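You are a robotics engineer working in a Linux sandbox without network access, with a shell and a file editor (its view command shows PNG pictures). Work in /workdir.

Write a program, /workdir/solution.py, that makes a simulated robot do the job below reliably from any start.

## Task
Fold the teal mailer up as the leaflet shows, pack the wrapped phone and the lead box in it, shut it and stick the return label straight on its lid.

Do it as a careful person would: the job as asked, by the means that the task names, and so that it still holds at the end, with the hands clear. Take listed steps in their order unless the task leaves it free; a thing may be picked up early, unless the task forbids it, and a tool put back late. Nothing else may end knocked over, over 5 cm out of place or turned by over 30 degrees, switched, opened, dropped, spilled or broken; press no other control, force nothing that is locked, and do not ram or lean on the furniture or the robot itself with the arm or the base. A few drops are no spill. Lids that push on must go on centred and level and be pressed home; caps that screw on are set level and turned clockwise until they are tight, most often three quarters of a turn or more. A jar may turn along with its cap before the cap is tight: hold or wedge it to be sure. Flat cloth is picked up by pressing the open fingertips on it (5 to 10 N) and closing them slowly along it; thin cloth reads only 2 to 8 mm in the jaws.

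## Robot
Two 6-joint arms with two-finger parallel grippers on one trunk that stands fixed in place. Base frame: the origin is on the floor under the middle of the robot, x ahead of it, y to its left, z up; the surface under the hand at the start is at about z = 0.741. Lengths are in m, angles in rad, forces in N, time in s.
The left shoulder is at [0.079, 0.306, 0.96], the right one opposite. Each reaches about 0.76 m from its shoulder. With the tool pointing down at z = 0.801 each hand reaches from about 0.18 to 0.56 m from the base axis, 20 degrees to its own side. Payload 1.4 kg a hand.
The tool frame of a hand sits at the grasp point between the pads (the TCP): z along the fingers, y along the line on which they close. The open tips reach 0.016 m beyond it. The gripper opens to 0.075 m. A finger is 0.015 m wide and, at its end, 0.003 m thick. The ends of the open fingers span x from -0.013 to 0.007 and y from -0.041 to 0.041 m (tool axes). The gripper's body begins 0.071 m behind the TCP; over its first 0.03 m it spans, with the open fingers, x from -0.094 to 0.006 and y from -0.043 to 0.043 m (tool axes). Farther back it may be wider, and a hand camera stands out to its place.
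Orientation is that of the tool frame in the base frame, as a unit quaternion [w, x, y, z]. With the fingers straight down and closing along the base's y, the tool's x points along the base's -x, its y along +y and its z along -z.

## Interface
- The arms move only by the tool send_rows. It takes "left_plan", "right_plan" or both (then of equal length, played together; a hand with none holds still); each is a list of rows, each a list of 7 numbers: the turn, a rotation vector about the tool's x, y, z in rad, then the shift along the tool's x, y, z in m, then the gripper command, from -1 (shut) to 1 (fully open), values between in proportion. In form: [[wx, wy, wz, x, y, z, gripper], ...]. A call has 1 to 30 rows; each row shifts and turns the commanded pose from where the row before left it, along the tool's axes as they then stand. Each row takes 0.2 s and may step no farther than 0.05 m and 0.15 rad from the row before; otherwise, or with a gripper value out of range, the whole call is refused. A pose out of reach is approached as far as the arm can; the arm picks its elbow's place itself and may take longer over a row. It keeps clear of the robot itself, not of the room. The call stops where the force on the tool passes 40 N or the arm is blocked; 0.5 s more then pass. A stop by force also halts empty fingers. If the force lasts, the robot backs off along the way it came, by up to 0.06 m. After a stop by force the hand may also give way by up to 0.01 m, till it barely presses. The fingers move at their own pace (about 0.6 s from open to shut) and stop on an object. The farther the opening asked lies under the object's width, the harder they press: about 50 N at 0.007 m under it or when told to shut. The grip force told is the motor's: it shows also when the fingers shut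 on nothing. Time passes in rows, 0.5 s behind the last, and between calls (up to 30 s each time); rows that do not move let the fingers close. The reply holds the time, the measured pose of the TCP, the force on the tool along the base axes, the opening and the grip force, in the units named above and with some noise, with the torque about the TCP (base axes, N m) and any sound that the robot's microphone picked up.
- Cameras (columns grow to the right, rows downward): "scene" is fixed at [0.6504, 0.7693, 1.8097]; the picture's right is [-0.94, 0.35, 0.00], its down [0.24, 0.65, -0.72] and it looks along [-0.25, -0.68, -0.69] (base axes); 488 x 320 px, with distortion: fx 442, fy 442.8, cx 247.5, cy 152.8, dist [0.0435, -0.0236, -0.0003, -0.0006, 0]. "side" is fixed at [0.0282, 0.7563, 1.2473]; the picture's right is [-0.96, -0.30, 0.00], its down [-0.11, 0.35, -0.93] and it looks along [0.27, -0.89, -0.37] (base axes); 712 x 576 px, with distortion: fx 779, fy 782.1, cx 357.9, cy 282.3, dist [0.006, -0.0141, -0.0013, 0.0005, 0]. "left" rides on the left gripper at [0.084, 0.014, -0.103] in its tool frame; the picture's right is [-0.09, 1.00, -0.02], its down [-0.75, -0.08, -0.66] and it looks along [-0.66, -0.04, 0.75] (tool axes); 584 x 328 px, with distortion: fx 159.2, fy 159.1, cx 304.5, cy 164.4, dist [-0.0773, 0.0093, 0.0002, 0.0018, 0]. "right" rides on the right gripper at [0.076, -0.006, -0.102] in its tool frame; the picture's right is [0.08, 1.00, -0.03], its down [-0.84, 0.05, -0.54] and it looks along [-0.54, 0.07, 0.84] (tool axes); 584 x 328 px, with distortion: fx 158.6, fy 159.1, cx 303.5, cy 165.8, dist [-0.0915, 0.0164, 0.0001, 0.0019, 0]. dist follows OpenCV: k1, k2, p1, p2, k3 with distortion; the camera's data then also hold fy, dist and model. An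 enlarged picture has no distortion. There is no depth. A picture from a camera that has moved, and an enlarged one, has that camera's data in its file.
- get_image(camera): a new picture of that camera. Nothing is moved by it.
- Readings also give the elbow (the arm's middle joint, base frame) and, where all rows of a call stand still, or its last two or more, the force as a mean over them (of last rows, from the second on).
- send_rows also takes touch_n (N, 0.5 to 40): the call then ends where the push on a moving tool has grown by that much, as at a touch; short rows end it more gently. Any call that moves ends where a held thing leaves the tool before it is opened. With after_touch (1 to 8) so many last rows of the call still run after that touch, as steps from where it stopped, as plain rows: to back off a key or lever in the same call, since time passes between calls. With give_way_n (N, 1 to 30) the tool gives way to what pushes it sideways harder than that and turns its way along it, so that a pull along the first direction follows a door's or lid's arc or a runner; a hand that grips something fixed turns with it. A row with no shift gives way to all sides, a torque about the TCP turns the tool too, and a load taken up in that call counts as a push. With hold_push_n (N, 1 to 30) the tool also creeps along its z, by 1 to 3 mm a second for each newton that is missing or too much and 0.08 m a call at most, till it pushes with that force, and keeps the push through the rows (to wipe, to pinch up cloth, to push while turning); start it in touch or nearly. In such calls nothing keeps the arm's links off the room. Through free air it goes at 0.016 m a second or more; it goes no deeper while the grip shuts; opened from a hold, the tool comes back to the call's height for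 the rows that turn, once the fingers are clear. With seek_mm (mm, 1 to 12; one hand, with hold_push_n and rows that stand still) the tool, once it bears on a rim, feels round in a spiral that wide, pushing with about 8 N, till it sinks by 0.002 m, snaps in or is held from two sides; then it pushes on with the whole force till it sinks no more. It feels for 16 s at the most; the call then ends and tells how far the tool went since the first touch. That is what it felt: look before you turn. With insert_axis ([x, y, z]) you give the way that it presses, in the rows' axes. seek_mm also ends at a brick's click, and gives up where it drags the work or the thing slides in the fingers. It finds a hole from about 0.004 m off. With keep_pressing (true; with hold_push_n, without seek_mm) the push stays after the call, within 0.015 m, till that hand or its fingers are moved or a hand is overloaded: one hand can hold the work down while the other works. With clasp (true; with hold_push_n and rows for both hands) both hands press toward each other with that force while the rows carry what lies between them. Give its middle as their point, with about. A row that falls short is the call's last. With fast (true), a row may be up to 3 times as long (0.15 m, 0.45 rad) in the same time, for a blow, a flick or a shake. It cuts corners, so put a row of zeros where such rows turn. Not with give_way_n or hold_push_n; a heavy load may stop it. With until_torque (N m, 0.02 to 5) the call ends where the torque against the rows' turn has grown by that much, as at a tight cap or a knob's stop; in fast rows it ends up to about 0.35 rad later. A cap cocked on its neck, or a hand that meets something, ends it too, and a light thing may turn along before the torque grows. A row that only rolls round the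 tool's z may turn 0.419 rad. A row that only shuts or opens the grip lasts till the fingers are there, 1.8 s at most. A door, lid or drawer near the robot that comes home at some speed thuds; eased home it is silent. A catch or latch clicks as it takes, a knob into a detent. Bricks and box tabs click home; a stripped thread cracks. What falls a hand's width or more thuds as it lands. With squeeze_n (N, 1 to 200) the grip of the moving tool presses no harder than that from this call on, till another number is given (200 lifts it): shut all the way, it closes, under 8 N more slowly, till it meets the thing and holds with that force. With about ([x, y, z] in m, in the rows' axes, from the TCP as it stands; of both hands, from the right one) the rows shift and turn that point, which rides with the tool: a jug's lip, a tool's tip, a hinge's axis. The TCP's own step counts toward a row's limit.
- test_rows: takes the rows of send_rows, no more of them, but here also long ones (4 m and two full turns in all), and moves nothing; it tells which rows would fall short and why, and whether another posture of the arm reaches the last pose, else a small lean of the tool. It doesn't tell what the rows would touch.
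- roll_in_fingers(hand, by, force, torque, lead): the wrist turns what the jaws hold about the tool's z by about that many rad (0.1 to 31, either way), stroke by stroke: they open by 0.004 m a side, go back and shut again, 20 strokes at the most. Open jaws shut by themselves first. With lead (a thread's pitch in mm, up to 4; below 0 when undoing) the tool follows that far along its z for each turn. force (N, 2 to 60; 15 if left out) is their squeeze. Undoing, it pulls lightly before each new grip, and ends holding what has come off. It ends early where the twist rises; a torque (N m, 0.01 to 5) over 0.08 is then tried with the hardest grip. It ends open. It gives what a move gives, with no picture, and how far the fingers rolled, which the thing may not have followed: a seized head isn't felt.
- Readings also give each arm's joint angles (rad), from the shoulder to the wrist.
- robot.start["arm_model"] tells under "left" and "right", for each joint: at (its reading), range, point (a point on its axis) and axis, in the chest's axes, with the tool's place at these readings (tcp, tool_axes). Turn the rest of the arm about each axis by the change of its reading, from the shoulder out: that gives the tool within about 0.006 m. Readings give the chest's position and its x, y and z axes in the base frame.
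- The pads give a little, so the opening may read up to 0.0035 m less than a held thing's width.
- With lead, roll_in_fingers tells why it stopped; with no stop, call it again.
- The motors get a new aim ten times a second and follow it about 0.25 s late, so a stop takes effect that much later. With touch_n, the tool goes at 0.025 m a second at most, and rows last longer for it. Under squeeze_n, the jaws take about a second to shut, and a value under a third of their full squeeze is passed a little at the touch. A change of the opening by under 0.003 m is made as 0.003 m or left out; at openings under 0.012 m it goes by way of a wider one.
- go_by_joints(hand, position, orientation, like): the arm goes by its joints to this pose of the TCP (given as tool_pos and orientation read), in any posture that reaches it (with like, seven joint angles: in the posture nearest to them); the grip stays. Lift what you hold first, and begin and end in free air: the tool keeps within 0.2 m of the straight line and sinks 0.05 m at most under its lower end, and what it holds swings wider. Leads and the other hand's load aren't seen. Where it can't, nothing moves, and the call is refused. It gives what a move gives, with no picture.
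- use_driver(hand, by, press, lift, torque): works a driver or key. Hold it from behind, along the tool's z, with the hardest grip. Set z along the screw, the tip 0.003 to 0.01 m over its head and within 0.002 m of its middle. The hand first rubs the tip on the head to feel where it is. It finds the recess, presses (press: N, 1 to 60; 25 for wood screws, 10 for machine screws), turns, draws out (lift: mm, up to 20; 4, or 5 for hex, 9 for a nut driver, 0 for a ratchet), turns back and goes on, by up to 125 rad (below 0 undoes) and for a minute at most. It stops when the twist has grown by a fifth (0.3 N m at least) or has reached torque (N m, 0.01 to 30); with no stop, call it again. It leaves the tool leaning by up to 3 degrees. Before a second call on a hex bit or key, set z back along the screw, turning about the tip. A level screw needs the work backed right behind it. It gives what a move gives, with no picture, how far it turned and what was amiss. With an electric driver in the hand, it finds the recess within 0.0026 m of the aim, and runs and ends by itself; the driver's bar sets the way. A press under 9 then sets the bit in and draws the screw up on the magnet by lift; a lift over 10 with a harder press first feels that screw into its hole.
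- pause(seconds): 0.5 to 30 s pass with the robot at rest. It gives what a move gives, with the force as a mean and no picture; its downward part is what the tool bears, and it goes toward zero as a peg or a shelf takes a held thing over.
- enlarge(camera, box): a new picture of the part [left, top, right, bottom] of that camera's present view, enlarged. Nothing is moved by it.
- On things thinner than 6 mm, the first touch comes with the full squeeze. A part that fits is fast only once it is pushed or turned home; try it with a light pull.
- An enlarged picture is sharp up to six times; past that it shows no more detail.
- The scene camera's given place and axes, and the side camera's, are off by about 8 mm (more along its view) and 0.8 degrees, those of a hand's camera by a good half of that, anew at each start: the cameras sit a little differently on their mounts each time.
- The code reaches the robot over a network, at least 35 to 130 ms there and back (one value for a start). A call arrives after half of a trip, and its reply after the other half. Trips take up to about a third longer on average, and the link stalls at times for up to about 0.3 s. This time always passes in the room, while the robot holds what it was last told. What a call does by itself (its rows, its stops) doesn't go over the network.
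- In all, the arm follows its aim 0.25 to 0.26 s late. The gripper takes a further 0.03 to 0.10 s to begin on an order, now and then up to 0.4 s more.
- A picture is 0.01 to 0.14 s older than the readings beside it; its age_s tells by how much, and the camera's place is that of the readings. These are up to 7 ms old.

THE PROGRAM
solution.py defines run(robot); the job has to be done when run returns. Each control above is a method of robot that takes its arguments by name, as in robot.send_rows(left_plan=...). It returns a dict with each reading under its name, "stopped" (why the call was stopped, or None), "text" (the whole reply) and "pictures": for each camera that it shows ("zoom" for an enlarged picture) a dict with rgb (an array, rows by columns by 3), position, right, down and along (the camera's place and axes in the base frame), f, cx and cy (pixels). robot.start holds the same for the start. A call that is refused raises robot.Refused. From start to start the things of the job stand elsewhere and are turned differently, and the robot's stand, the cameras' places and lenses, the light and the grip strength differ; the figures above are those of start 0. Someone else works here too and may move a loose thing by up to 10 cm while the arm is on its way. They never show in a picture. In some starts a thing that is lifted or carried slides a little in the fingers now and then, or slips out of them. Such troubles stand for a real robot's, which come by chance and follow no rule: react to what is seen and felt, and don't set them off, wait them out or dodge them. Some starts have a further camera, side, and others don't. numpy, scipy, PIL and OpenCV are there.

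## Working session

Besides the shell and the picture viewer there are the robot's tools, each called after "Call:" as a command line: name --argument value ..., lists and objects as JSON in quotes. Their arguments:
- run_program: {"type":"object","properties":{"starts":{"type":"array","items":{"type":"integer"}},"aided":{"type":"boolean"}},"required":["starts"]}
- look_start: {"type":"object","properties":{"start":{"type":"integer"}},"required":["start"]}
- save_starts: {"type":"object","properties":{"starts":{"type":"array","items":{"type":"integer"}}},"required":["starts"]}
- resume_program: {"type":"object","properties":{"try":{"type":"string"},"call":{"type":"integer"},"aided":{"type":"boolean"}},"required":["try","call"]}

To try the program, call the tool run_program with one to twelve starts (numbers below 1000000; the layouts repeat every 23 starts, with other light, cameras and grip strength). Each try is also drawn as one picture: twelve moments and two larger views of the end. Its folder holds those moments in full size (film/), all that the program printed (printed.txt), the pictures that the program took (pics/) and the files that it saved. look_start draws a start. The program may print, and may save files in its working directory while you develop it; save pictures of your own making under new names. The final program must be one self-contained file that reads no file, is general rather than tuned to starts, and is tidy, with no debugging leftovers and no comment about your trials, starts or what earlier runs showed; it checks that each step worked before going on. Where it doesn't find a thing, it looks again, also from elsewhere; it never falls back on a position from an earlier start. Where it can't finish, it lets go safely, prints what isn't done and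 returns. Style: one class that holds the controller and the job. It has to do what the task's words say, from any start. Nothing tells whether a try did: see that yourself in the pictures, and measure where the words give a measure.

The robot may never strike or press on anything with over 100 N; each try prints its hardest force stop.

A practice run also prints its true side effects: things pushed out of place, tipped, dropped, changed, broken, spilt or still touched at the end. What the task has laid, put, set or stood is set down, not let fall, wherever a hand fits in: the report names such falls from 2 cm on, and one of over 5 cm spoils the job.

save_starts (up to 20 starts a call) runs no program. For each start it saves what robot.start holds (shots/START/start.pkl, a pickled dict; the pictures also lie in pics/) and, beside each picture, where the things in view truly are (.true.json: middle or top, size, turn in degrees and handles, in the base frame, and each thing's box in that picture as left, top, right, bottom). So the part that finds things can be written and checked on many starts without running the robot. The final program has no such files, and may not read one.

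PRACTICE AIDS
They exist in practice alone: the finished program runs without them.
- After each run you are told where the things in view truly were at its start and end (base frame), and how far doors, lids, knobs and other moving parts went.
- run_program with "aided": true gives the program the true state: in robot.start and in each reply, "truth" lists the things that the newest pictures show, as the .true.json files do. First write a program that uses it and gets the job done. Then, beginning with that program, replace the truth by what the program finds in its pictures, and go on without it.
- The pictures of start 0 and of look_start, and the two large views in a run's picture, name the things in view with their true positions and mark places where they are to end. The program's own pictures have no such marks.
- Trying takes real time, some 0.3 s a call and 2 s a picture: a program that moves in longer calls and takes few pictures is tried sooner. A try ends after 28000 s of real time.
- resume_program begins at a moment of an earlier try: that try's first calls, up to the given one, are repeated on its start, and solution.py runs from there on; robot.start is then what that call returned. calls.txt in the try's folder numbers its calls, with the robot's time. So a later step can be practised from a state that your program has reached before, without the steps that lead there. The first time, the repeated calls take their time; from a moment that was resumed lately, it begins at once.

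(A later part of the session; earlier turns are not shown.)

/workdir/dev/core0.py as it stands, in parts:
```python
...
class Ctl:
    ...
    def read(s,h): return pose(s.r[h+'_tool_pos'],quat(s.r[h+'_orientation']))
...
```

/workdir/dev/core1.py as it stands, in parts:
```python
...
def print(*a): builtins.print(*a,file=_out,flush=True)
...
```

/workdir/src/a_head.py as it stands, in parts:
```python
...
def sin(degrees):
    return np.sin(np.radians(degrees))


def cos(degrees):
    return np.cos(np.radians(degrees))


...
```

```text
truly, parts that move: teal mailer right back ear turns from 90 (shut) to 0 (open) degrees: 0 at the start, -9.2 to 151 on the way, 89.5 at the end; teal mailer back wall turns from 90 (shut) to 0 (open) degrees: -0 at the start, -0 to 151 on the way, 90.7 at the end; teal mailer right lid wing turns from 90 (shut) to 0 (open) degrees: 0 at the start, -3.8 to 159.9 on the way, 91.1 at the end; teal mailer right outer wall turns from 90 (shut) to 0 (open) degrees: -0 at the start, -0 to 90.4 on the way, 89.6 at the end; teal mailer right wall top turns from 90 (shut) to 0 (open) degrees: 0 at the start, 0 to 102.3 on the way, 87.9 at the end; teal mailer lid turns from 90 (shut) to 0 (open) degrees: -0 at the start, -9.1 to 91.5 on the way, 91.5 at the end; teal mailer right inner wall turns from 90 (shut) to 0 (open) degrees: 0 at the start, 0 to 107.1 on the way, 92 at the end; teal mailer right front ear turns from 90 (shut) to 0 (open) degrees: -0 at the start, -17.4 to 147.1 on the way, 89.5 at the end
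The mailer is folded, packed, shut and labelled.

start 248: the program ran to its end; ended at 1269 s after 716 calls; force stops 0; side effects: none; picture: runs/122_start248/film.png
truly, at the start (base frame, m): teal mailer middle [0.338, -0.105, 0.734], turned -84.0 degrees; wrapped phone middle [0.634, 0.13, 0.741], turned 22.0 degrees; teal mailer inside top [0.342, -0.104, 0.735], turned -84.0 degrees; lead box middle [0.483, 0.156, 0.743], turned -136.0 degrees; return label middle [0.488, -0.373, 0.808], turned -86.0 degrees; teal mailer right outer wall middle [0.351, -0.224, 0.734], turned to -0.0 degrees (shut 90.0, open 0.0); teal mailer right wall top middle [0.354, -0.255, 0.734], turned to 0.0 degrees (shut 90.0, open 0.0); teal mailer right front ear middle [0.267, -0.226, 0.734], turned to -0.0 degrees (shut 90.0, open 0.0); teal mailer right inner wall middle [0.358, -0.286, 0.734], turned to 0.0 degrees (shut 90.0, open 0.0); teal mailer right back ear middle [0.433, -0.208, 0.734], turned to 0.0 degrees (shut 90.0, open 0.0); teal mailer front wall middle [0.254, -0.114, 0.734], turned to 0.0 degrees (shut 90.0, open 0.0); teal mailer back wall middle [0.422, -0.095, 0.734], turned to -0.0 degrees (shut 90.0, open 0.0); teal mailer right lid wing middle [0.519, -0.189, 0.734], turned to 0.0 degrees (shut 90.0, open 0.0); label feeder middle [0.526, -0.37, 0.77], turned -86.0 degrees; teal mailer lid middle [0.506, -0.086, 0.734], turned to -0.0 degrees (shut 90.0, open 0.0); teal mailer left front ear middle [0.242, -0.001, 0.734], turned to -0.0 degrees (shut 90.0, open 0.0)
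truly, at the end (base frame, m): teal mailer middle [0.434, 0.066, 0.734], turned -91.0 degrees; wrapped phone middle [0.431, 0.071, 0.743], turned 87.0 degrees; teal mailer inside top [0.438, 0.066, 0.735], turned -91.0 degrees; lead box middle [0.422, 0.07, 0.762], turned -96.0 degrees; return label middle [0.429, 0.047, 0.791], turned -91.0 degrees; teal mailer right wall top middle [0.432, -0.022, 0.792], turned to 87.9 degrees (shut 90.0, open 0.0); teal mailer left wall top middle [0.436, 0.155, 0.792], turned to 89.0 degrees (shut 90.0, open 0.0); teal mailer right front ear middle [0.4, -0.022, 0.761], turned to 89.5 degrees (shut 90.0, open 0.0); teal mailer left front ear middle [0.404, 0.156, 0.761], turned to 89.5 degrees (shut 90.0, open 0.0); teal mailer right outer wall middle [0.432, -0.025, 0.763], turned to 89.6 degrees (shut 90.0, open 0.0); teal mailer left outer wall middle [0.436, 0.157, 0.763], turned to 89.6 degrees (shut 90.0, open 0.0); teal mailer right lid wing middle [0.432, -0.016, 0.768], turned to 91.0 degrees (shut 90.0, open 0.0); teal mailer right inner wall middle [0.432, -0.02, 0.763], turned to 92.1 degrees (shut 90.0, open 0.0); teal mailer left lid wing middle [0.435, 0.148, 0.768], turned to 91.7 degrees (shut 90.0, open 0.0); teal mailer left inner wall middle [0.436, 0.153, 0.763], turned to 91.0 degrees (shut 90.0, open 0.0); teal mailer right back ear middle [0.463, -0.023, 0.761], turned to 89.5 degrees (shut 90.0, open 0.0)
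truly, parts that move: teal mailer right outer wall turns from 90 (shut) to 0 (open) degrees: -0 at the start, -0 to 90.4 on the way, 89.6 at the end; teal mailer right wall top turns from 90 (shut) to 0 (open) degrees: 0 at the start, 0 to 103.5 on the way, 87.9 at the end; teal mailer right front ear turns from 90 (shut) to 0 (open) degrees: -0 at the start, -22.9 to 149.2 on the way, 89.5 at the end; teal mailer right inner wall turns from 90 (shut) to 0 (open) degrees: 0 at the start, 0 to 108.6 on the way, 92.1 at the end; teal mailer right back ear turns from 90 (shut) to 0 (open) degrees: 0 at the start, -8.8 to 154.8 on the way, 89.5 at the end; teal mailer front wall turns from 90 (shut) to 0 (open) degrees: 0 at the start, 0 to 147.5 on the way, 89.4 at the end; teal mailer back wall turns from 90 (shut) to 0 (open) degrees: -0 at the start, -0 to 150.6 on the way, 90.8 at the end; teal mailer right lid wing turns from 90 (shut) to 0 (open) degrees: 0 at the start, -4.1 to 159.4 on the way, 91 at the end
The mailer is folded, packed, shut and labelled.
```

```bash
cd /workdir; cat > dev/E <<'X'
#!/usr/bin/env python3
# montage of the last pictures of each try of a batch: dev/E run offset
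import sys,glob,cv2,numpy as np
tiles=[]
for d in sorted(glob.glob('/workdir/runs/%s_start*'%sys.argv[1])):
    fs=sorted(glob.glob(d+'/pics/*_zoom.png'),key=lambda f:int(f.split('/')[-1].split('_')[0]))
    im=cv2.resize(cv2.imread(fs[-int(sys.argv[2])])[::-1,::-1],(500,280))
    im=np.uint8(np.clip(im*(200/np.percentile(im,99)),0,255))
    cv2.putText(im,d.split('start')[1],(5,22),0,.7,(0,0,255),2); tiles.append(im)
tiles+=[0*tiles[0]]*(-len(tiles)%3)
cv2.imwrite('/workdir/view/%s.png'%sys.argv[3],np.vstack([np.hstack(tiles[k:k+3]) for k in range(0,len(tiles),3)]))
X
chmod +x dev/E; dev/E 122 4 a; dev/E 122 1 b
```

```text
(no output)
```

View /workdir/view/a.png

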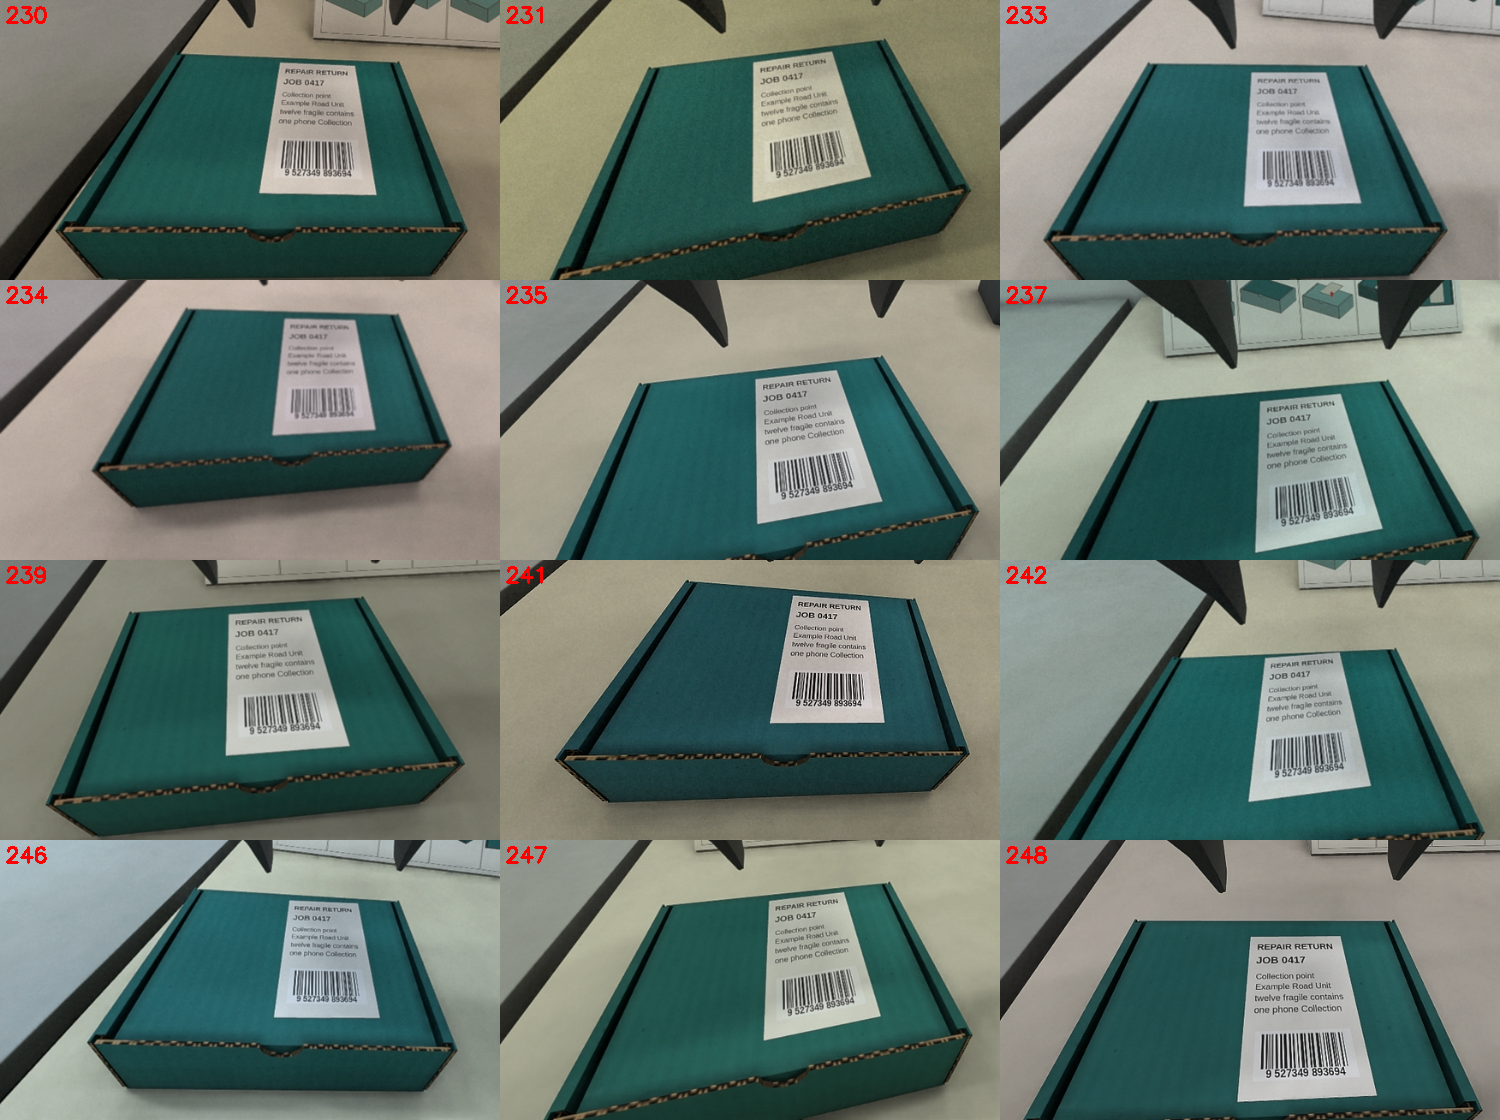

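View /workdir/view/b.png

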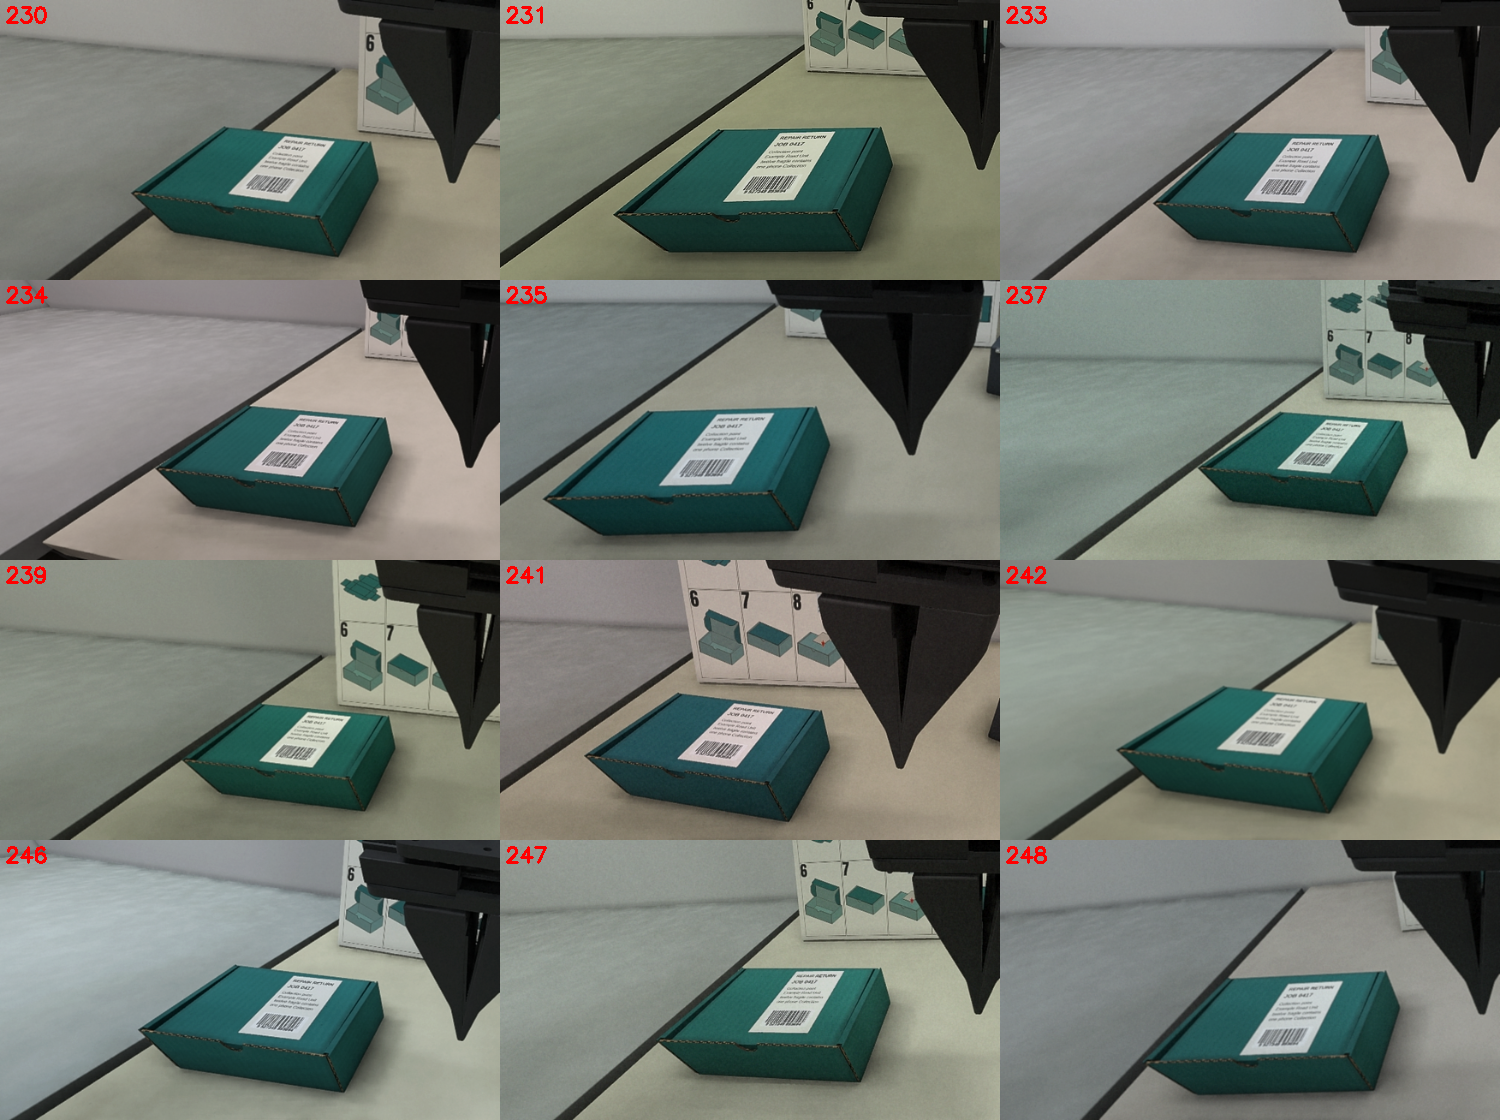

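```bash
cd /workdir; for s in 230 231 233 234 235 237 239 241 242 246 247 248; do echo $s $(grep go_by runs/122_start$s/calls.txt | awk '{print $2}'); done; python3 - <<'E'
import glob,cv2,numpy as np
def pics(d): return sorted(glob.glob(d+'/pics/*_zoom.png'),key=lambda f:int(f.split('/')[-1].split('_')[0]))
def times(d): return [l.split()[:2] for l in open(d+'/calls.txt') if 'enlarge' in l]
tiles=[]
def add(f,t):
    im=cv2.resize(cv2.imread(f)[::-1,::-1],(500,280)); im=np.uint8(np.clip(im*(200/np.percentile(im,99)),0,255)); cv2.putText(im,t,(5,22),0,.7,(0,0,255),2); tiles.append(im)
d='runs/122_start242';P=pics(d);T=times(d)
for k in (-7,-6,-5): add(P[k],'242 '+' '.join(T[k]))
d='runs/122_start231';P=pics(d);T=times(d); print(len(P),len(T))
idx=[k for k in range(len(T)) if 830<float(T[k][1])<905]
print([T[k] for k in idx])
for k in idx[:12]: add(P[k-len(T)],'231 '+' '.join(T[k]))
tiles+=[0*tiles[0]]*(-len(tiles)%3)
cv2.imwrite('view/a.png',np.vstack([np.hstack(tiles[k:k+3]) for k in range(0,len(tiles),3)]))
E
tail -62 runs/122_start242/calls.txt | awk '{printf "%s:%s%s ",$1,$2,substr($4,1,1)}'
```

```text
230 1257.4
231
233
234 1208.3
235 289.1
237 1184.4
239 1210.7
241
242
246
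247 201.7 205.4 948.1
248 926.0
143 143
[['482', '830.1'], ['485', '834.9'], ['491', '843.6'], ['495', '850.3'], ['496', '850.4'], ['498', '855.4'], ['510', '870.2'], ['513', '875.0'], ['519', '883.0'], ['523', '889.6'], ['524', '889.8'], ['526', '894.5'], ['528', '897.0']]
749:1223.1e 750:1223.2e 751:1224.3s 752:1227.6s 753:1227.7e 754:1227.8e 755:1227.9e 756:1228.0e 757:1230.8s 758:1230.9e 759:1231.0e 760:1231.2e 761:1231.3e 762:1235.1s 763:1235.2e 764:1236.3t 765:1240.7s 766:1241.7s 767:1243.5s 768:1244.5s 769:1245.6s 770:1246.6s 771:1247.6s 772:1248.6s 773:1249.6s 774:1250.6s 775:1251.6s 776:1253.0s 777:1256.7s 778:1257.7s 779:1261.7s 780:1262.7s 781:1263.7s 782:1264.9s 783:1268.3s 784:1269.3s 785:1269.5e 786:1269.9e 787:1275.7s 788:1277.7s 789:1281.3s 790:1282.3s 791:1283.5s 792:1287.0s 793:1288.2s 794:1292.4s 795:1293.8s 796:1300.5s 797:1307.2s 798:1313.8s 799:1316.1s 800:1323.0s 801:1329.5s 802:1333.2s 803:1334.4s 804:1336.0s 805:1336.1e 806:1336.3e 807:1339.0s 808:1340.5s 809:1340.5e 810:1340.7e 
```

View /workdir/view/a.png

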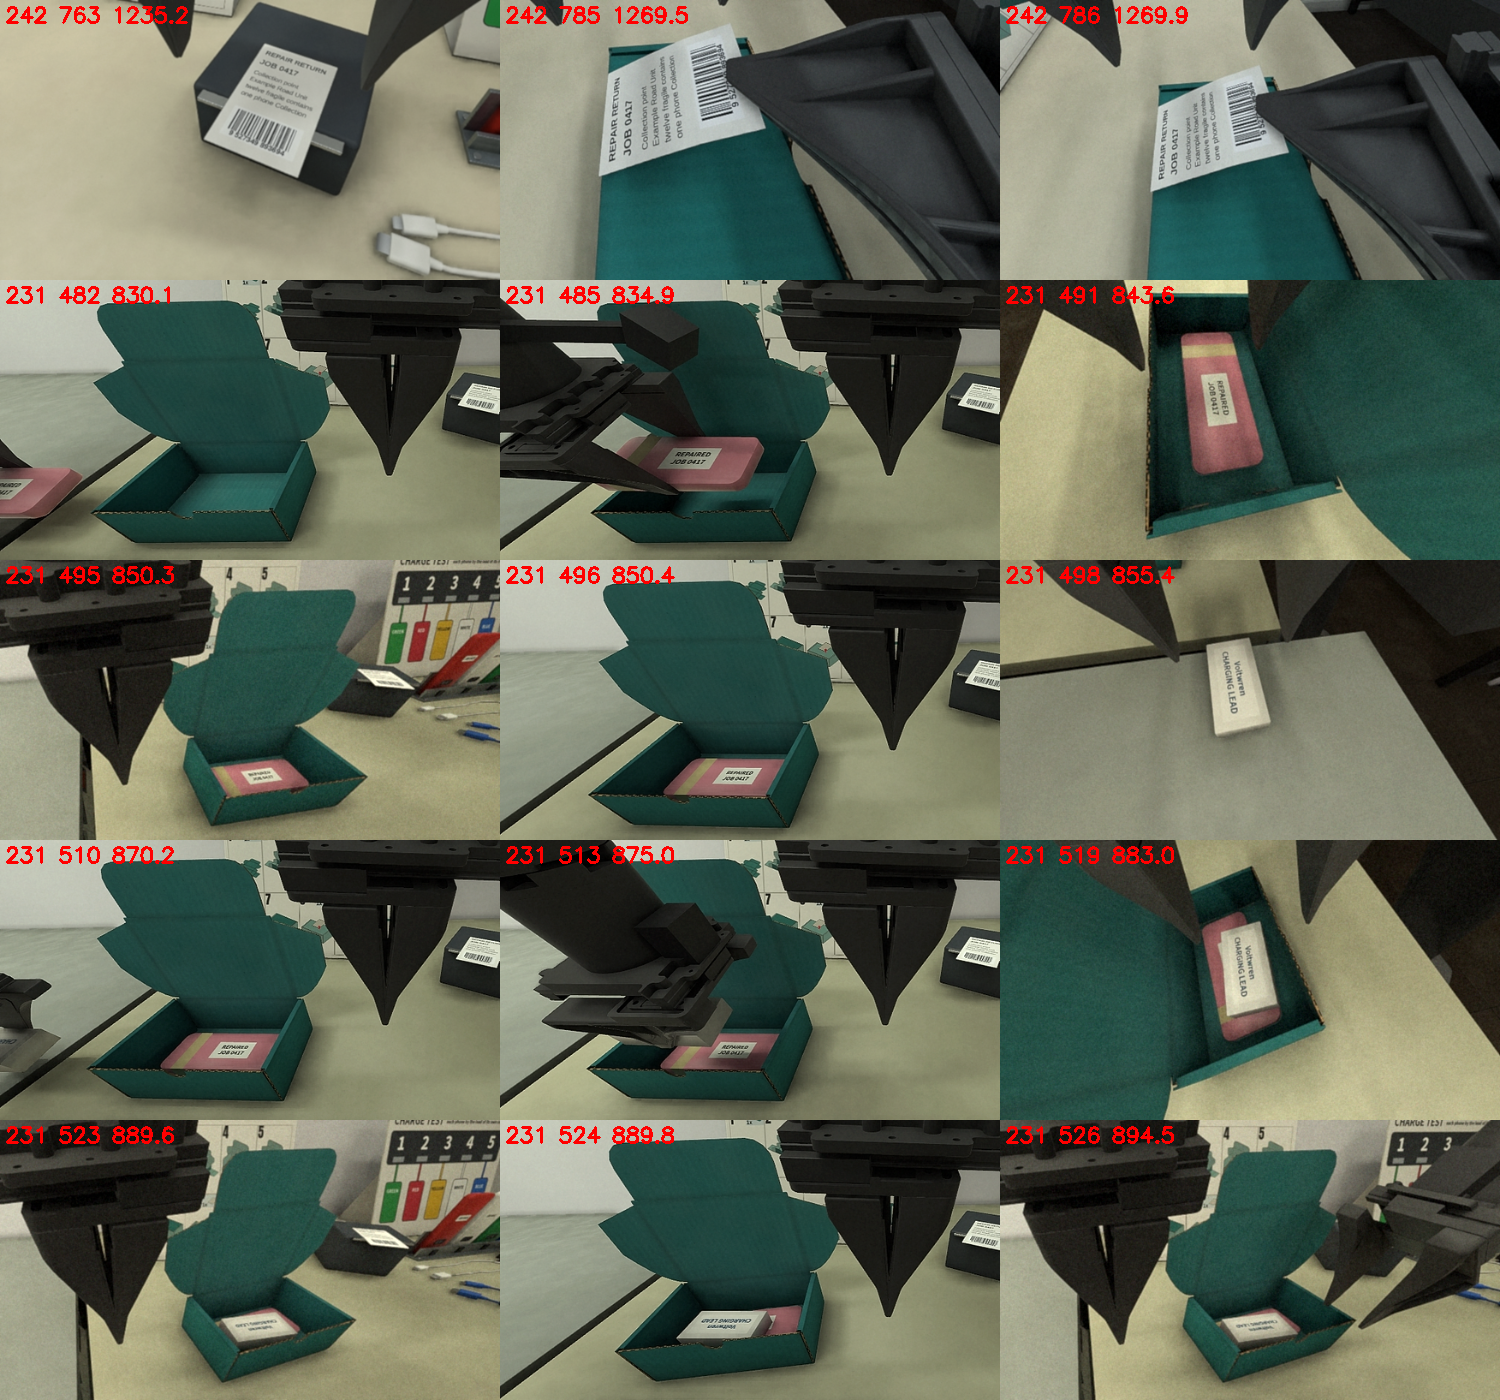

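```bash
cd /workdir; grep -n "def lab" -A8 src/x_exp.py | cut -c1-260; python3 - <<'E'
import glob,re,numpy as np
R=[]
for f in sorted(glob.glob('runs/1[01]*/out.txt')):
    t=open(f).read()
    g=re.findall(r'grip \((-?\d+), (-?\d+)\) (\d+)',t)
    h=re.findall(r'hanging (\d+) ([\d.]+) \[\s*(\S+)\s+(\S+?)\s*\] (\S+) gap \S+ label \((\S+),(\S+),(\S+)\) (\S+) tilt (\d+) \[(\S+), (\S+)\] lid \((\S+),(\S+),(\S+)\)',t)
    e=re.findall(r'end ([\d.]+) \[\s*(\S+)\s+(\S+?)\s*\] (\S+) label \((\S+),(\S+),(\S+)\) (\S+) tilt \d+ \[.*?\] lid \((\S+),(\S+),(\S+)\)',t)
    if h and e:
        h=list(map(float,h[-1]));e=list(map(float,e[-1]));s=np.radians(h[0]+8)
        tv=h[6]-(45-45*np.cos(s));tw=h[7]-(57+14+45*np.sin(s))
        print(f[5:-8],g[-1],'p%d'%h[0],'meas %5.1f %5.1f %5.1f'%tuple(h[2:5]),'| true %3.0f %3.0f w%3.0f a%3.0f dslope %3.0f'%(h[5]-20-h[12],tv-h[13],tw,h[8],h[9]-h[0]-8),'| end %3.0f %3.0f a%3.0f'%(e[4]-20-e[8],e[5]-e[9],e[7]),'seen a %.1f'%e[3])
E
```

```text
5:    def lab(self,tag,cam='side'):
6-        self.shot(cam,55,apply(self.box,(20,-10,65)),False);self.shot('scene',save=False);t=self.robot.truth['return label'];m=self.robot.truth['lid']
7-        self.note(tag,'label',vec(apply(inv(self.box),1e3*np.array(t['centre'])+self.G)),'%.0f'%(t['yaw']-heading(self.box)),'tilt',t['tilt'],t['foot_top_z'],'lid',vec(apply(inv(self.box),1e3*np.array(m['centre'])+self.G)),m['now'])
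8-
9-    def grips(self):
10-        L=[(566,-201,-99),(481,-386,-92),(534,-435,-103),(376,-322,-71),(577,-269,-122),(339,-300,-90)]
11-        goal=self.box@pose((20,0,57))
12-        for x,y,yaw in L:
13-            top=pose((x,y,self.box[2,3]+74),rz(yaw))
111_start14 ('-15', '90', '10') p20 meas   6.4  -0.5  -1.5 | true   3  -0 w -2 a -1 dslope   0 | end  -5   2 a  1 seen a 1.3
111_start4 ('0', '90', '15') p20 meas   3.3   7.6  -1.2 | true   0   5 w -6 a  0 dslope   0 | end   1  -1 a -0 seen a 0.4
111_start5 ('0', '90', '10') p20 meas   7.2   2.1  -1.2 | true  -3   2 w -2 a -1 dslope   0 | end  -9   1 a  1 seen a 1.3
112_start23 ('-15', '90', '30') p20 meas   0.6  -5.3  -0.0 | true   0  -4 w -0 a  0 dslope   0 | end   2   3 a -1 seen a -0.6
112_start25 ('-15', '90', '20') p20 meas  -8.3   4.2   0.1 | true -11   2 w -2 a  1 dslope   0 | end   1   2 a  0 seen a -0.0
112_start29 ('-15', '90', '25') p20 meas   1.3   1.9  -1.2 | true   1   2 w -6 a -1 dslope   0 | end   3   3 a -0 seen a -0.6
112_start31 ('0', '90', '10') p20 meas   2.1   1.8  -0.3 | true  -2  -0 w -1 a -0 dslope   0 | end   2   1 a -0 seen a -0.6
112_start33 ('30', '90', '15') p30 meas   6.3   8.8  -0.6 | true   4   7 w -3 a  1 dslope  -1 | end   0  -4 a  1 seen a 1.1
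112_start36 ('0', '90', '10') p20 meas  -1.9   3.0  -0.6 | true  -5   3 w -4 a -0 dslope   0 | end  -3   2 a  0 seen a 0.2
112_start38 ('-15', '90', '35') p20 meas  -4.5   2.1   2.4 | true  -5   2 w -4 a  3 dslope   0 | end  -2   5 a -1 seen a -1.2
112_start43 ('45', '-90', '15') p25 meas   6.4   3.5  -0.6 | true   3   3 w -5 a  0 dslope   0 | end  -6  -3 a  1 seen a 1.2
112_start44 ('15', '90', '10') p30 meas  -1.5   0.6  -1.5 | true  -4   0 w -4 a  0 dslope  -1 | end  -3   1 a  2 seen a 1.9
118_start24 ('-15', '90', '10') p20 meas   0.3  -2.0  -1.7 | true  -1  -0 w -3 a -1 dslope   0 | end   1   3 a -0 seen a -0.3
118_start26 ('45', '-90', '25') p30 meas   4.5   2.9  -2.1 | true   2   2 w -4 a -1 dslope   0 | end   0   2 a  1 seen a 0.7
118_start27 ('-15', '90', '15') p20 meas  11.7  12.0  -3.1 | true   3  11 w  1 a -3 dslope  -1 | end  -8  -7 a  2 seen a 2.1
118_start28 ('0', '90', '10') p20 meas   1.2   3.1  -0.6 | true  -2   3 w -3 a -0 dslope   0 | end  -1   1 a  1 seen a 0.7
118_start30 ('-15', '90', '10') p20 meas   3.9   0.8  -1.7 | true   3  -0 w -2 a -1 dslope   0 | end  -1  -1 a  1 seen a 1.2
118_start32 ('-15', '90', '30') p20 meas  -3.3   3.5   1.2 | true -11   4 w  6 a  2 dslope  -1 | end  -6   2 a -0 seen a 0.3
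118_start34 ('-15', '90', '10') p20 meas   1.2  -0.1  -0.0 | true  -1  -2 w -5 a  1 dslope   0 | end  -5   1 a -0 seen a 0.1
118_start35 ('-15', '90', '20') p25 meas   2.5  -2.4  -0.6 | true   1  -1 w -9 a -1 dslope   0 | end  -3   7 a  1 seen a 0.7
118_start39 ('30', '-90', '10') p30 meas  -2.5   2.4  -0.5 | true  -4   1 w -6 a -1 dslope  -1 | end   3   1 a -1 seen a 0.3
118_start40 ('-15', '90', '10') p20 meas   1.3   1.4  -1.3 | true   0  -1 w -3 a -0 dslope   0 | end  -1  -2 a  1 seen a 1.3
118_start41 ('30', '90', '10') p30 meas   4.4   3.7  -1.2 | true   1   5 w -4 a -0 dslope  -1 | end   2   6 a -1 seen a -0.6
```

```bash
cd /workdir; sed -n 1,60p src/off.py | cut -c1-200; cat dev/T
```

```text
import pickle,glob,sys,numpy as np,cv2
sys.path.insert(0,'/workdir/src')
from lib import *
from rep import *
np.set_printoptions(suppress=True, linewidth=220, precision=1)
def job(run,name):
    f=sorted(glob.glob(f'/workdir/runs/{run}*/ck_{name}.pkl'))[0]
    j=Packer.__new__(Packer);j.__dict__.update(pickle.load(open(f,'rb'))['d']);j.note=print;return j
def mkview(t):
    rgb=cv2.imdecode(t[3],1).astype(np.float32);return View(t[0],t[1],t[2],rgb,*Packer.find_teal(rgb))
G=np.array(list(product(np.arange(-208,210,6.),np.arange(-112,280,6.),[0])));G=np.vstack([G[panel_at(G)<255],EDGES.place-0.6*EDGES.outward]);GP=panel_at(G);G,GP=G[GP<255],GP[GP<255]
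def skin(j,folds=None):
    f=(j.box@panel_frames(folds or j.folds))[GP];return np.einsum('nij,nj->ni',f[:,:3,:3],G)+f[:,:3,3]
def sbox(p,lo,hi):
    b=abs(p-np.add(lo,hi)/2)-np.subtract(hi,lo)/2;return norm(np.maximum(b,0),axis=1)+np.minimum(b.max(1),0)
def sdf(T,gap,pts):
    p=apply(inv(T),pts);d=-p[:,2];Z=[0,14,28,47,61,70,86]
    e=np.interp(d,Z,[-6,-18,-30,-47,-70,-98,-98]);t=np.minimum(np.interp(d,Z,[2.3,4.5,6.7,14,20,24,24]),max(43-gap/2,12));y=abs(p[:,1])-gap/2
    b=np.c_[np.maximum(p[:,0]-6,(e-p[:,0])*.72),np.maximum(-y if gap>1 else -9,(y-t)*.97),np.maximum(-d,d-86)]
    cyl=np.c_[norm(p[:,:2]-(-44,0),axis=1)-32,abs(d-160)-55]
    S=lambda b:norm(np.maximum(b,0),axis=1)+np.minimum(b.max(1),0)
    return dict(fin=S(b),body=np.minimum(sbox(p,(-98,-43,-108),(6,43,-86)),S(cyl)),cam=np.minimum(sbox(p,(70,-25,-150),(103,25,-112)),sbox(p,(-20,-6,-140),(75,6,-125))))
def short(n): return ''.join(w[0] for w in n.split()) if 'wing' not in n else n[0]+'W'
def cmd(j,h,a,s=1):
    q=j.solve(h,a.pose);return j.chain(h,q+s*np.array(a.push)@j.jacobian(h,q)[:3]/STIFFNESS)
def apart(j,h,a,b,modes=((0,0),(1,1))):
    R=[]
    for s,t in modes:
        A,B=cmd(j,h,a,s),cmd(j,OTHER[h],b,t)
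        seg=lambda P:np.vstack([np.linspace(a,b,12) for a,b in zip(P[2:],P[3:])])
        R.append((min(d.min() for d in sdf(B[0],b.gap,j.bulk(Aim(A[0],a.gap))).values()),norm(seg(A[1])[:,None]-seg(B[1]),axis=2).min()))
    return np.min(R,axis=0)
def rate(j,hand,aim,folds=None,lim=8):
    """short text of what is tight at an aim"""
    out=[];gap=aim.gap or 0
    s=j.shortfall(hand,aim.pose,aim.push)
    if s>.6: out.append('REACH%.0f'%s)
    B=j.bulk(Aim(aim.pose,gap));h=B[2*len(FINGER):,2].min()-j.box[2,3]
    if h<32: out.append('table%.0f'%h)
    for k,d in sdf(aim.pose,gap,skin(j,folds)).items():
        for i,n in enumerate(NAMES):
            m=d[GP==i].min()
            if m<(lim if k!='fin' else lim/2): out.append('%s/%s%.0f'%(k[0],short(n),m))
    o=j.arms[OTHER[hand]];m,k=apart(j,hand,Aim(aim.pose,gap,aim.push),Aim(o.goal,o.gap,o.push))
    if m<25: out.append('OTHER%.0f'%m)
    if k<100: out.append('ARMS%.0f'%k)
    return ' '.join(out)
class Dry(Packer):
    def read_joints(s,h): return s.arms[h].joints
    def send(s,p): return True
    def wait(s,t): pass
    def squeeze(s,h,f,gap=0):
        s.arms[h].gap=gap;return 1.8
    def shot(s,*a,**k): pass
    def where(s,*a,**k): pass
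    snap=report=things=peek=see=checkpoint=where
    def ang(s,n): return 0
    def opening(s,h): return s.arms[h].gap
    def look(s,*names,**k):
        for n in names: s.folds[n]=88
#!/bin/bash
# run python from stdin with off.py loaded
rm -f /workdir/view/a.png; cd /workdir/src; (echo "from off import *"; cat) > /workdir/src/tmp0.py; python3 tmp0.py
```

```bash
cd /workdir; cmp solution.py keep/final122.py && echo same; wc -l solution.py; python3 -c "import ast;ast.parse(open('solution.py').read());print('parses')"; grep -nE "open\(|pickle|truth|imwrite|np\.save|np\.load|TODO|DEBUG|debug" solution.py | head; grep -nE "^(class|def|import|from) " solution.py
```

```text
same
1955 solution.py
parses
7:import re
8:from collections import namedtuple
9:from contextlib import suppress
10:from itertools import product
11:from types import SimpleNamespace
13:import cv2
14:import numpy as np
15:from numpy.linalg import inv, norm
16:from scipy.optimize import least_squares
17:from scipy.spatial.transform import Rotation
22:def sin(degrees):
26:def cos(degrees):
30:def rot(vector):
34:def log(matrix):
38:def rx(degrees):
42:def ry(degrees):
46:def rz(degrees):
50:def pose(place=(0, 0, 0), axes=np.eye(3)):
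56:def twist(six):
60:def untwist(frame):
64:def apply(frame, points):
68:def squared(axes):
74:def heading(frame):
78:def wrap(degrees, period=360):
82:def distance(first, second):
87:def blend(first, second, share):
92:def raised(frame, height):
96:def lattice(low, high, spacing):
100:def clearance(points, top, size):
106:def footprint(top, size):
137:def shape_finger():
161:def cut_blank():
197:def panel_frames(folds):
207:def hangs_on(name, other):
211:def draw_blank():
222:def panel_at(points):
228:def sample_edges(spacing=5):
252:def closing(image, size):
256:def pink(rgb):
262:def printed(rgb):
271:def white(rgb):
292:class Unfinished(Exception):
296:class OutOfReach(Unfinished):
300:class Disturbed(Unfinished):
304:class Packer:
1954:def run(robot):
```

Call:
run_program --starts '[232,236,238,240,243,244,245,249,250,251,252]'

```text
start 232: the program ran to its end; ended at 1157 s after 683 calls; force stops 0; side effects: none; picture: runs/123_start232/film.png
truly, at the start (base frame, m): teal mailer middle [0.339, -0.069, 0.731], turned -99.0 degrees; wrapped phone middle [0.61, 0.136, 0.739], turned 76.0 degrees; teal mailer inside top [0.343, -0.07, 0.732], turned -99.0 degrees; lead box middle [0.505, 0.141, 0.74], turned -33.0 degrees; return label middle [0.472, -0.371, 0.805], turned -109.0 degrees; teal mailer right outer wall middle [0.32, -0.187, 0.731], turned to -0.0 degrees (shut 90.0, open 0.0); teal mailer right back ear middle [0.403, -0.194, 0.731], turned to 0.0 degrees (shut 90.0, open 0.0); teal mailer right wall top middle [0.315, -0.218, 0.731], turned to 0.0 degrees (shut 90.0, open 0.0); teal mailer right inner wall middle [0.31, -0.249, 0.731], turned to 0.0 degrees (shut 90.0, open 0.0); teal mailer back wall middle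 [0.423, -0.082, 0.731], turned to -0.0 degrees (shut 90.0, open 0.0); teal mailer right front ear middle [0.238, -0.167, 0.731], turned to -0.0 degrees (shut 90.0, open 0.0); teal mailer right lid wing middle [0.491, -0.199, 0.731], turned to 0.0 degrees (shut 90.0, open 0.0); teal mailer front wall middle [0.255, -0.055, 0.731], turned to 0.0 degrees (shut 90.0, open 0.0); teal mailer lid middle [0.505, -0.096, 0.731], turned to -0.0 degrees (shut 90.0, open 0.0); teal mailer left back ear middle [0.439, 0.029, 0.731], turned to 0.0 degrees (shut 90.0, open 0.0); teal mailer left outer wall middle [0.358, 0.05, 0.731], turned to -0.0 degrees (shut 90.0, open 0.0)
truly, at the end (base frame, m): teal mailer middle [0.43, 0.078, 0.731], turned -89.0 degrees; wrapped phone middle [0.434, 0.073, 0.74], turned 88.0 degrees; teal mailer inside top [0.434, 0.078, 0.732], turned -89.0 degrees; lead box middle [0.427, 0.077, 0.759], turned -88.0 degrees; return label middle [0.433, 0.057, 0.788], turned -88.0 degrees; teal mailer left wall top middle [0.428, 0.167, 0.789], turned to 88.4 degrees (shut 90.0, open 0.0); teal mailer right wall top middle [0.432, -0.011, 0.789], turned to 89.3 degrees (shut 90.0, open 0.0); teal mailer left front ear middle [0.396, 0.166, 0.759], turned to 89.5 degrees (shut 90.0, open 0.0); teal mailer right front ear middle [0.4, -0.011, 0.759], turned to 89.5 degrees (shut 90.0, open 0.0); teal mailer left outer wall middle [0.428, 0.169, 0.76], turned to 89.6 degrees (shut 90.0, open 0.0); teal mailer left lid wing middle [0.428, 0.16, 0.765], turned to 91.5 degrees (shut 90.0, open 0.0); teal mailer left inner wall middle [0.428, 0.164, 0.761], turned to 91.5 degrees (shut 90.0, open 0.0); teal mailer right outer wall middle [0.432, -0.013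, 0.76], turned to 89.6 degrees (shut 90.0, open 0.0); teal mailer right lid wing middle [0.431, -0.005, 0.765], turned to 89.6 degrees (shut 90.0, open 0.0); teal mailer right inner wall middle [0.432, -0.008, 0.761], turned to 90.6 degrees (shut 90.0, open 0.0); teal mailer left back ear middle [0.459, 0.167, 0.758], turned to 89.5 degrees (shut 90.0, open 0.0)
truly, parts that move: teal mailer right outer wall turns from 90 (shut) to 0 (open) degrees: -0 at the start, -0 to 90.4 on the way, 89.6 at the end; teal mailer right back ear turns from 90 (shut) to 0 (open) degrees: 0 at the start, -10.2 to 150.5 on the way, 89.5 at the end; teal mailer right wall top turns from 90 (shut) to 0 (open) degrees: 0 at the start, 0 to 103.5 on the way, 89.3 at the end; teal mailer right inner wall turns from 90 (shut) to 0 (open) degrees: 0 at the start, 0 to 107.8 on the way, 90.6 at the end; teal mailer back wall turns from 90 (shut) to 0 (open) degrees: -0 at the start, -0 to 150.8 on the way, 90.7 at the end; teal mailer right front ear turns from 90 (shut) to 0 (open) degrees: -0 at the start, -23.1 to 153.1 on the way, 89.5 at the end; teal mailer right lid wing turns from 90 (shut) to 0 (open) degrees: 0 at the start, -5 to 157.5 on the way, 89.6 at the end; teal mailer front wall turns from 90 (shut) to 0 (open) degrees: 0 at the start, 0 to 147.6 on the way, 89.4 at the end
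The mailer is folded, packed, shut and labelled.

start 236: the program ran to its end; ended at 1254 s after 824 calls; force stops 0; side effects: none; picture: runs/123_start236/film.png
truly, at the start (base frame, m): teal mailer middle [0.282, -0.002, 0.741], turned -67.0 degrees; wrapped phone middle [0.457, 0.21, 0.749], turned -155.0 degrees; teal mailer inside top [0.285, -0.001, 0.742], turned -67.0 degrees; lead box middle [0.293, 0.234, 0.75], turned -77.0 degrees; return label middle [0.497, -0.329, 0.815], turned -93.0 degrees; teal mailer right outer wall middle [0.328, -0.113, 0.741], turned to -0.0 degrees (shut 90.0, open 0.0); teal mailer right wall top middle [0.34, -0.142, 0.741], turned to -0.0 degrees (shut 90.0, open 0.0); teal mailer right inner wall middle [0.352, -0.17, 0.741], turned to -0.0 degrees (shut 90.0, open 0.0); teal mailer right front ear middle [0.249, -0.139, 0.741], turned to -0.0 degrees (shut 90.0, open 0.0); teal mailer left lid wing middle [0.398, 0.16, 0.741], turned to -0.0 degrees (shut 90.0, open 0.0); teal mailer left back ear middle [0.315, 0.134, 0.741], turned to 0.0 degrees (shut 90.0, open 0.0); teal mailer right back ear middle [0.402, -0.074, 0.741], turned to -0.0 degrees (shut 90.0, open 0.0); teal mailer left wall top middle [0.223, 0.137, 0.741], turned to 0.0 degrees (shut 90.0, open 0.0); teal mailer left outer wall middle [0.235, 0.108, 0.741], turned to 0.0 degrees (shut 90.0, open 0.0); teal mailer left inner wall middle [0.211, 0.166, 0.741], turned to 0.0 degrees (shut 90.0, open 0.0); teal mailer front wall middle [0.204, -0.035, 0.741], turned to 0.0 degrees (shut 90.0, open 0.0)
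truly, at the end (base frame, m): teal mailer middle [0.447, 0.072, 0.74], turned -92.0 degrees; wrapped phone middle [0.445, 0.068, 0.75], turned -92.0 degrees; teal mailer inside top [0.451, 0.072, 0.741], turned -92.0 degrees; lead box middle [0.444, 0.074, 0.769], turned -92.0 degrees; return label middle [0.46, -0.345, 0.809], turned -95.0 degrees; teal mailer right wall top middle [0.444, -0.017, 0.799], turned to 88.2 degrees (shut 90.0, open 0.0); teal mailer left wall top middle [0.45, 0.16, 0.799], turned to 89.7 degrees (shut 90.0, open 0.0); teal mailer right front ear middle [0.413, -0.016, 0.768], turned to 89.5 degrees (shut 90.0, open 0.0); teal mailer left front ear middle [0.418, 0.161, 0.768], turned to 89.5 degrees (shut 90.0, open 0.0); teal mailer left outer wall middle [0.45, 0.163, 0.77], turned to 89.6 degrees (shut 90.0, open 0.0); teal mailer right outer wall middle [0.444, -0.019, 0.77], turned to 89.6 degrees (shut 90.0, open 0.0); teal mailer left lid wing middle [0.449, 0.154, 0.775], turned to 89.3 degrees (shut 90.0, open 0.0); teal mailer left inner wall middle [0.45, 0.158, 0.77], turned to 90.4 degrees (shut 90.0, open 0.0); teal mailer right lid wing middle [0.444, -0.01, 0.775], turned to 92.8 degrees (shut 90.0, open 0.0); teal mailer right inner wall middle [0.444, -0.014, 0.77], turned to 92.0 degrees (shut 90.0, open 0.0); teal mailer left back ear middle [0.481, 0.159, 0.768], turned to 89.5 degrees (shut 90.0, open 0.0)
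truly, parts that move: teal mailer right outer wall turns from 90 (shut) to 0 (open) degrees: -0 at the start, -0.2 to 90.5 on the way, 89.6 at the end; teal mailer right wall top turns from 90 (shut) to 0 (open) degrees: -0 at the start, -0 to 102.4 on the way, 88.2 at the end; teal mailer right inner wall turns from 90 (shut) to 0 (open) degrees: -0 at the start, -0 to 109.3 on the way, 92 at the end; teal mailer right front ear turns from 90 (shut) to 0 (open) degrees: -0 at the start, -18.6 to 149.4 on the way, 89.5 at the end; teal mailer left lid wing turns from 90 (shut) to 0 (open) degrees: -0 at the start, -28.4 to 157.1 on the way, 89.3 at the end; teal mailer left back ear turns from 90 (shut) to 0 (open) degrees: 0 at the start, -21 to 151.4 on the way, 89.5 at the end; teal mailer right back ear turns from 90 (shut) to 0 (open) degrees: -0 at the start, -9.7 to 153.3 on the way, 89.5 at the end; teal mailer left wall top turns from 90 (shut) to 0 (open) degrees: 0 at the start, 0 to 102.2 on the way, 89.7 at the end
Stopped: the return label could not be found. Not done: stick on the return label, check the parcel.

start 238: the program ran to its end; ended at 1221 s after 703 calls; force stops 0; side effects: none; picture: runs/123_start238/film.png
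truly, at the start (base frame, m): teal mailer middle [0.427, 0.056, 0.742], turned -88.0 degrees; wrapped phone middle [0.575, 0.261, 0.75], turned -164.0 degrees; teal mailer inside top [0.431, 0.057, 0.743], turned -88.0 degrees; lead box middle [0.397, 0.365, 0.751], turned -67.0 degrees; return label middle [0.566, -0.201, 0.816], turned -99.0 degrees; green lead middle [0.334, -0.471, 0.743]; green wide plug middle [0.307, -0.332, 0.746], turned -171.0 degrees; blue wide plug middle [0.387, -0.418, 0.746], turned 168.0 degrees; teal mailer left front ear middle [0.34, 0.166, 0.742], turned to -0.0 degrees (shut 90.0, open 0.0); green small plug middle [0.368, -0.353, 0.745], turned 176.0 degrees; teal mailer left inner wall middle [0.421, 0.238, 0.742], turned to 0.0 degrees (shut 90.0, open 0.0); teal mailer left wall top middle [0.422, 0.208, 0.742], turned to 0.0 degrees (shut 90.0, open 0.0); teal mailer left outer wall middle [0.423, 0.176, 0.742], turned to -0.0 degrees (shut 90.0, open 0.0); blue small plug middle [0.456, -0.416, 0.745], turned 155.0 degrees; blue lead middle [0.402, -0.543, 0.743]; white wide plug middle [0.481, -0.436, 0.746], turned 155.0 degrees
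truly, at the end (base frame, m): teal mailer middle [0.413, 0.11, 0.742], turned -91.0 degrees; wrapped phone middle [0.42, 0.107, 0.752], turned -96.0 degrees; teal mailer inside top [0.417, 0.11, 0.743], turned -91.0 degrees; lead box middle [0.415, 0.11, 0.77], turned -92.0 degrees; return label middle [0.412, 0.092, 0.799], turned -91.0 degrees; teal mailer right wall top middle [0.412, 0.021, 0.8], turned to 88.0 degrees (shut 90.0, open 0.0); teal mailer left wall top middle [0.415, 0.199, 0.8], turned to 88.2 degrees (shut 90.0, open 0.0); teal mailer right front ear middle [0.38, 0.022, 0.77], turned to 89.5 degrees (shut 90.0, open 0.0); teal mailer left front ear middle [0.383, 0.199, 0.77], turned to 89.5 degrees (shut 90.0, open 0.0); teal mailer right outer wall middle [0.412, 0.019, 0.771], turned to 89.6 degrees (shut 90.0, open 0.0); teal mailer left outer wall middle [0.415, 0.201, 0.771], turned to 89.6 degrees (shut 90.0, open 0.0); teal mailer right lid wing middle [0.412, 0.027, 0.776], turned to 88.3 degrees (shut 90.0, open 0.0); teal mailer right inner wall middle [0.412, 0.024, 0.772], turned to 92.0 degrees (shut 90.0, open 0.0); teal mailer left lid wing middle [0.414, 0.192, 0.776], turned to 90.3 degrees (shut 90.0, open 0.0); teal mailer left inner wall middle [0.415, 0.196, 0.772], turned to 91.7 degrees (shut 90.0, open 0.0); teal mailer right back ear middle [0.443, 0.021, 0.769], turned to 89.5 degrees (shut 90.0, open 0.0)
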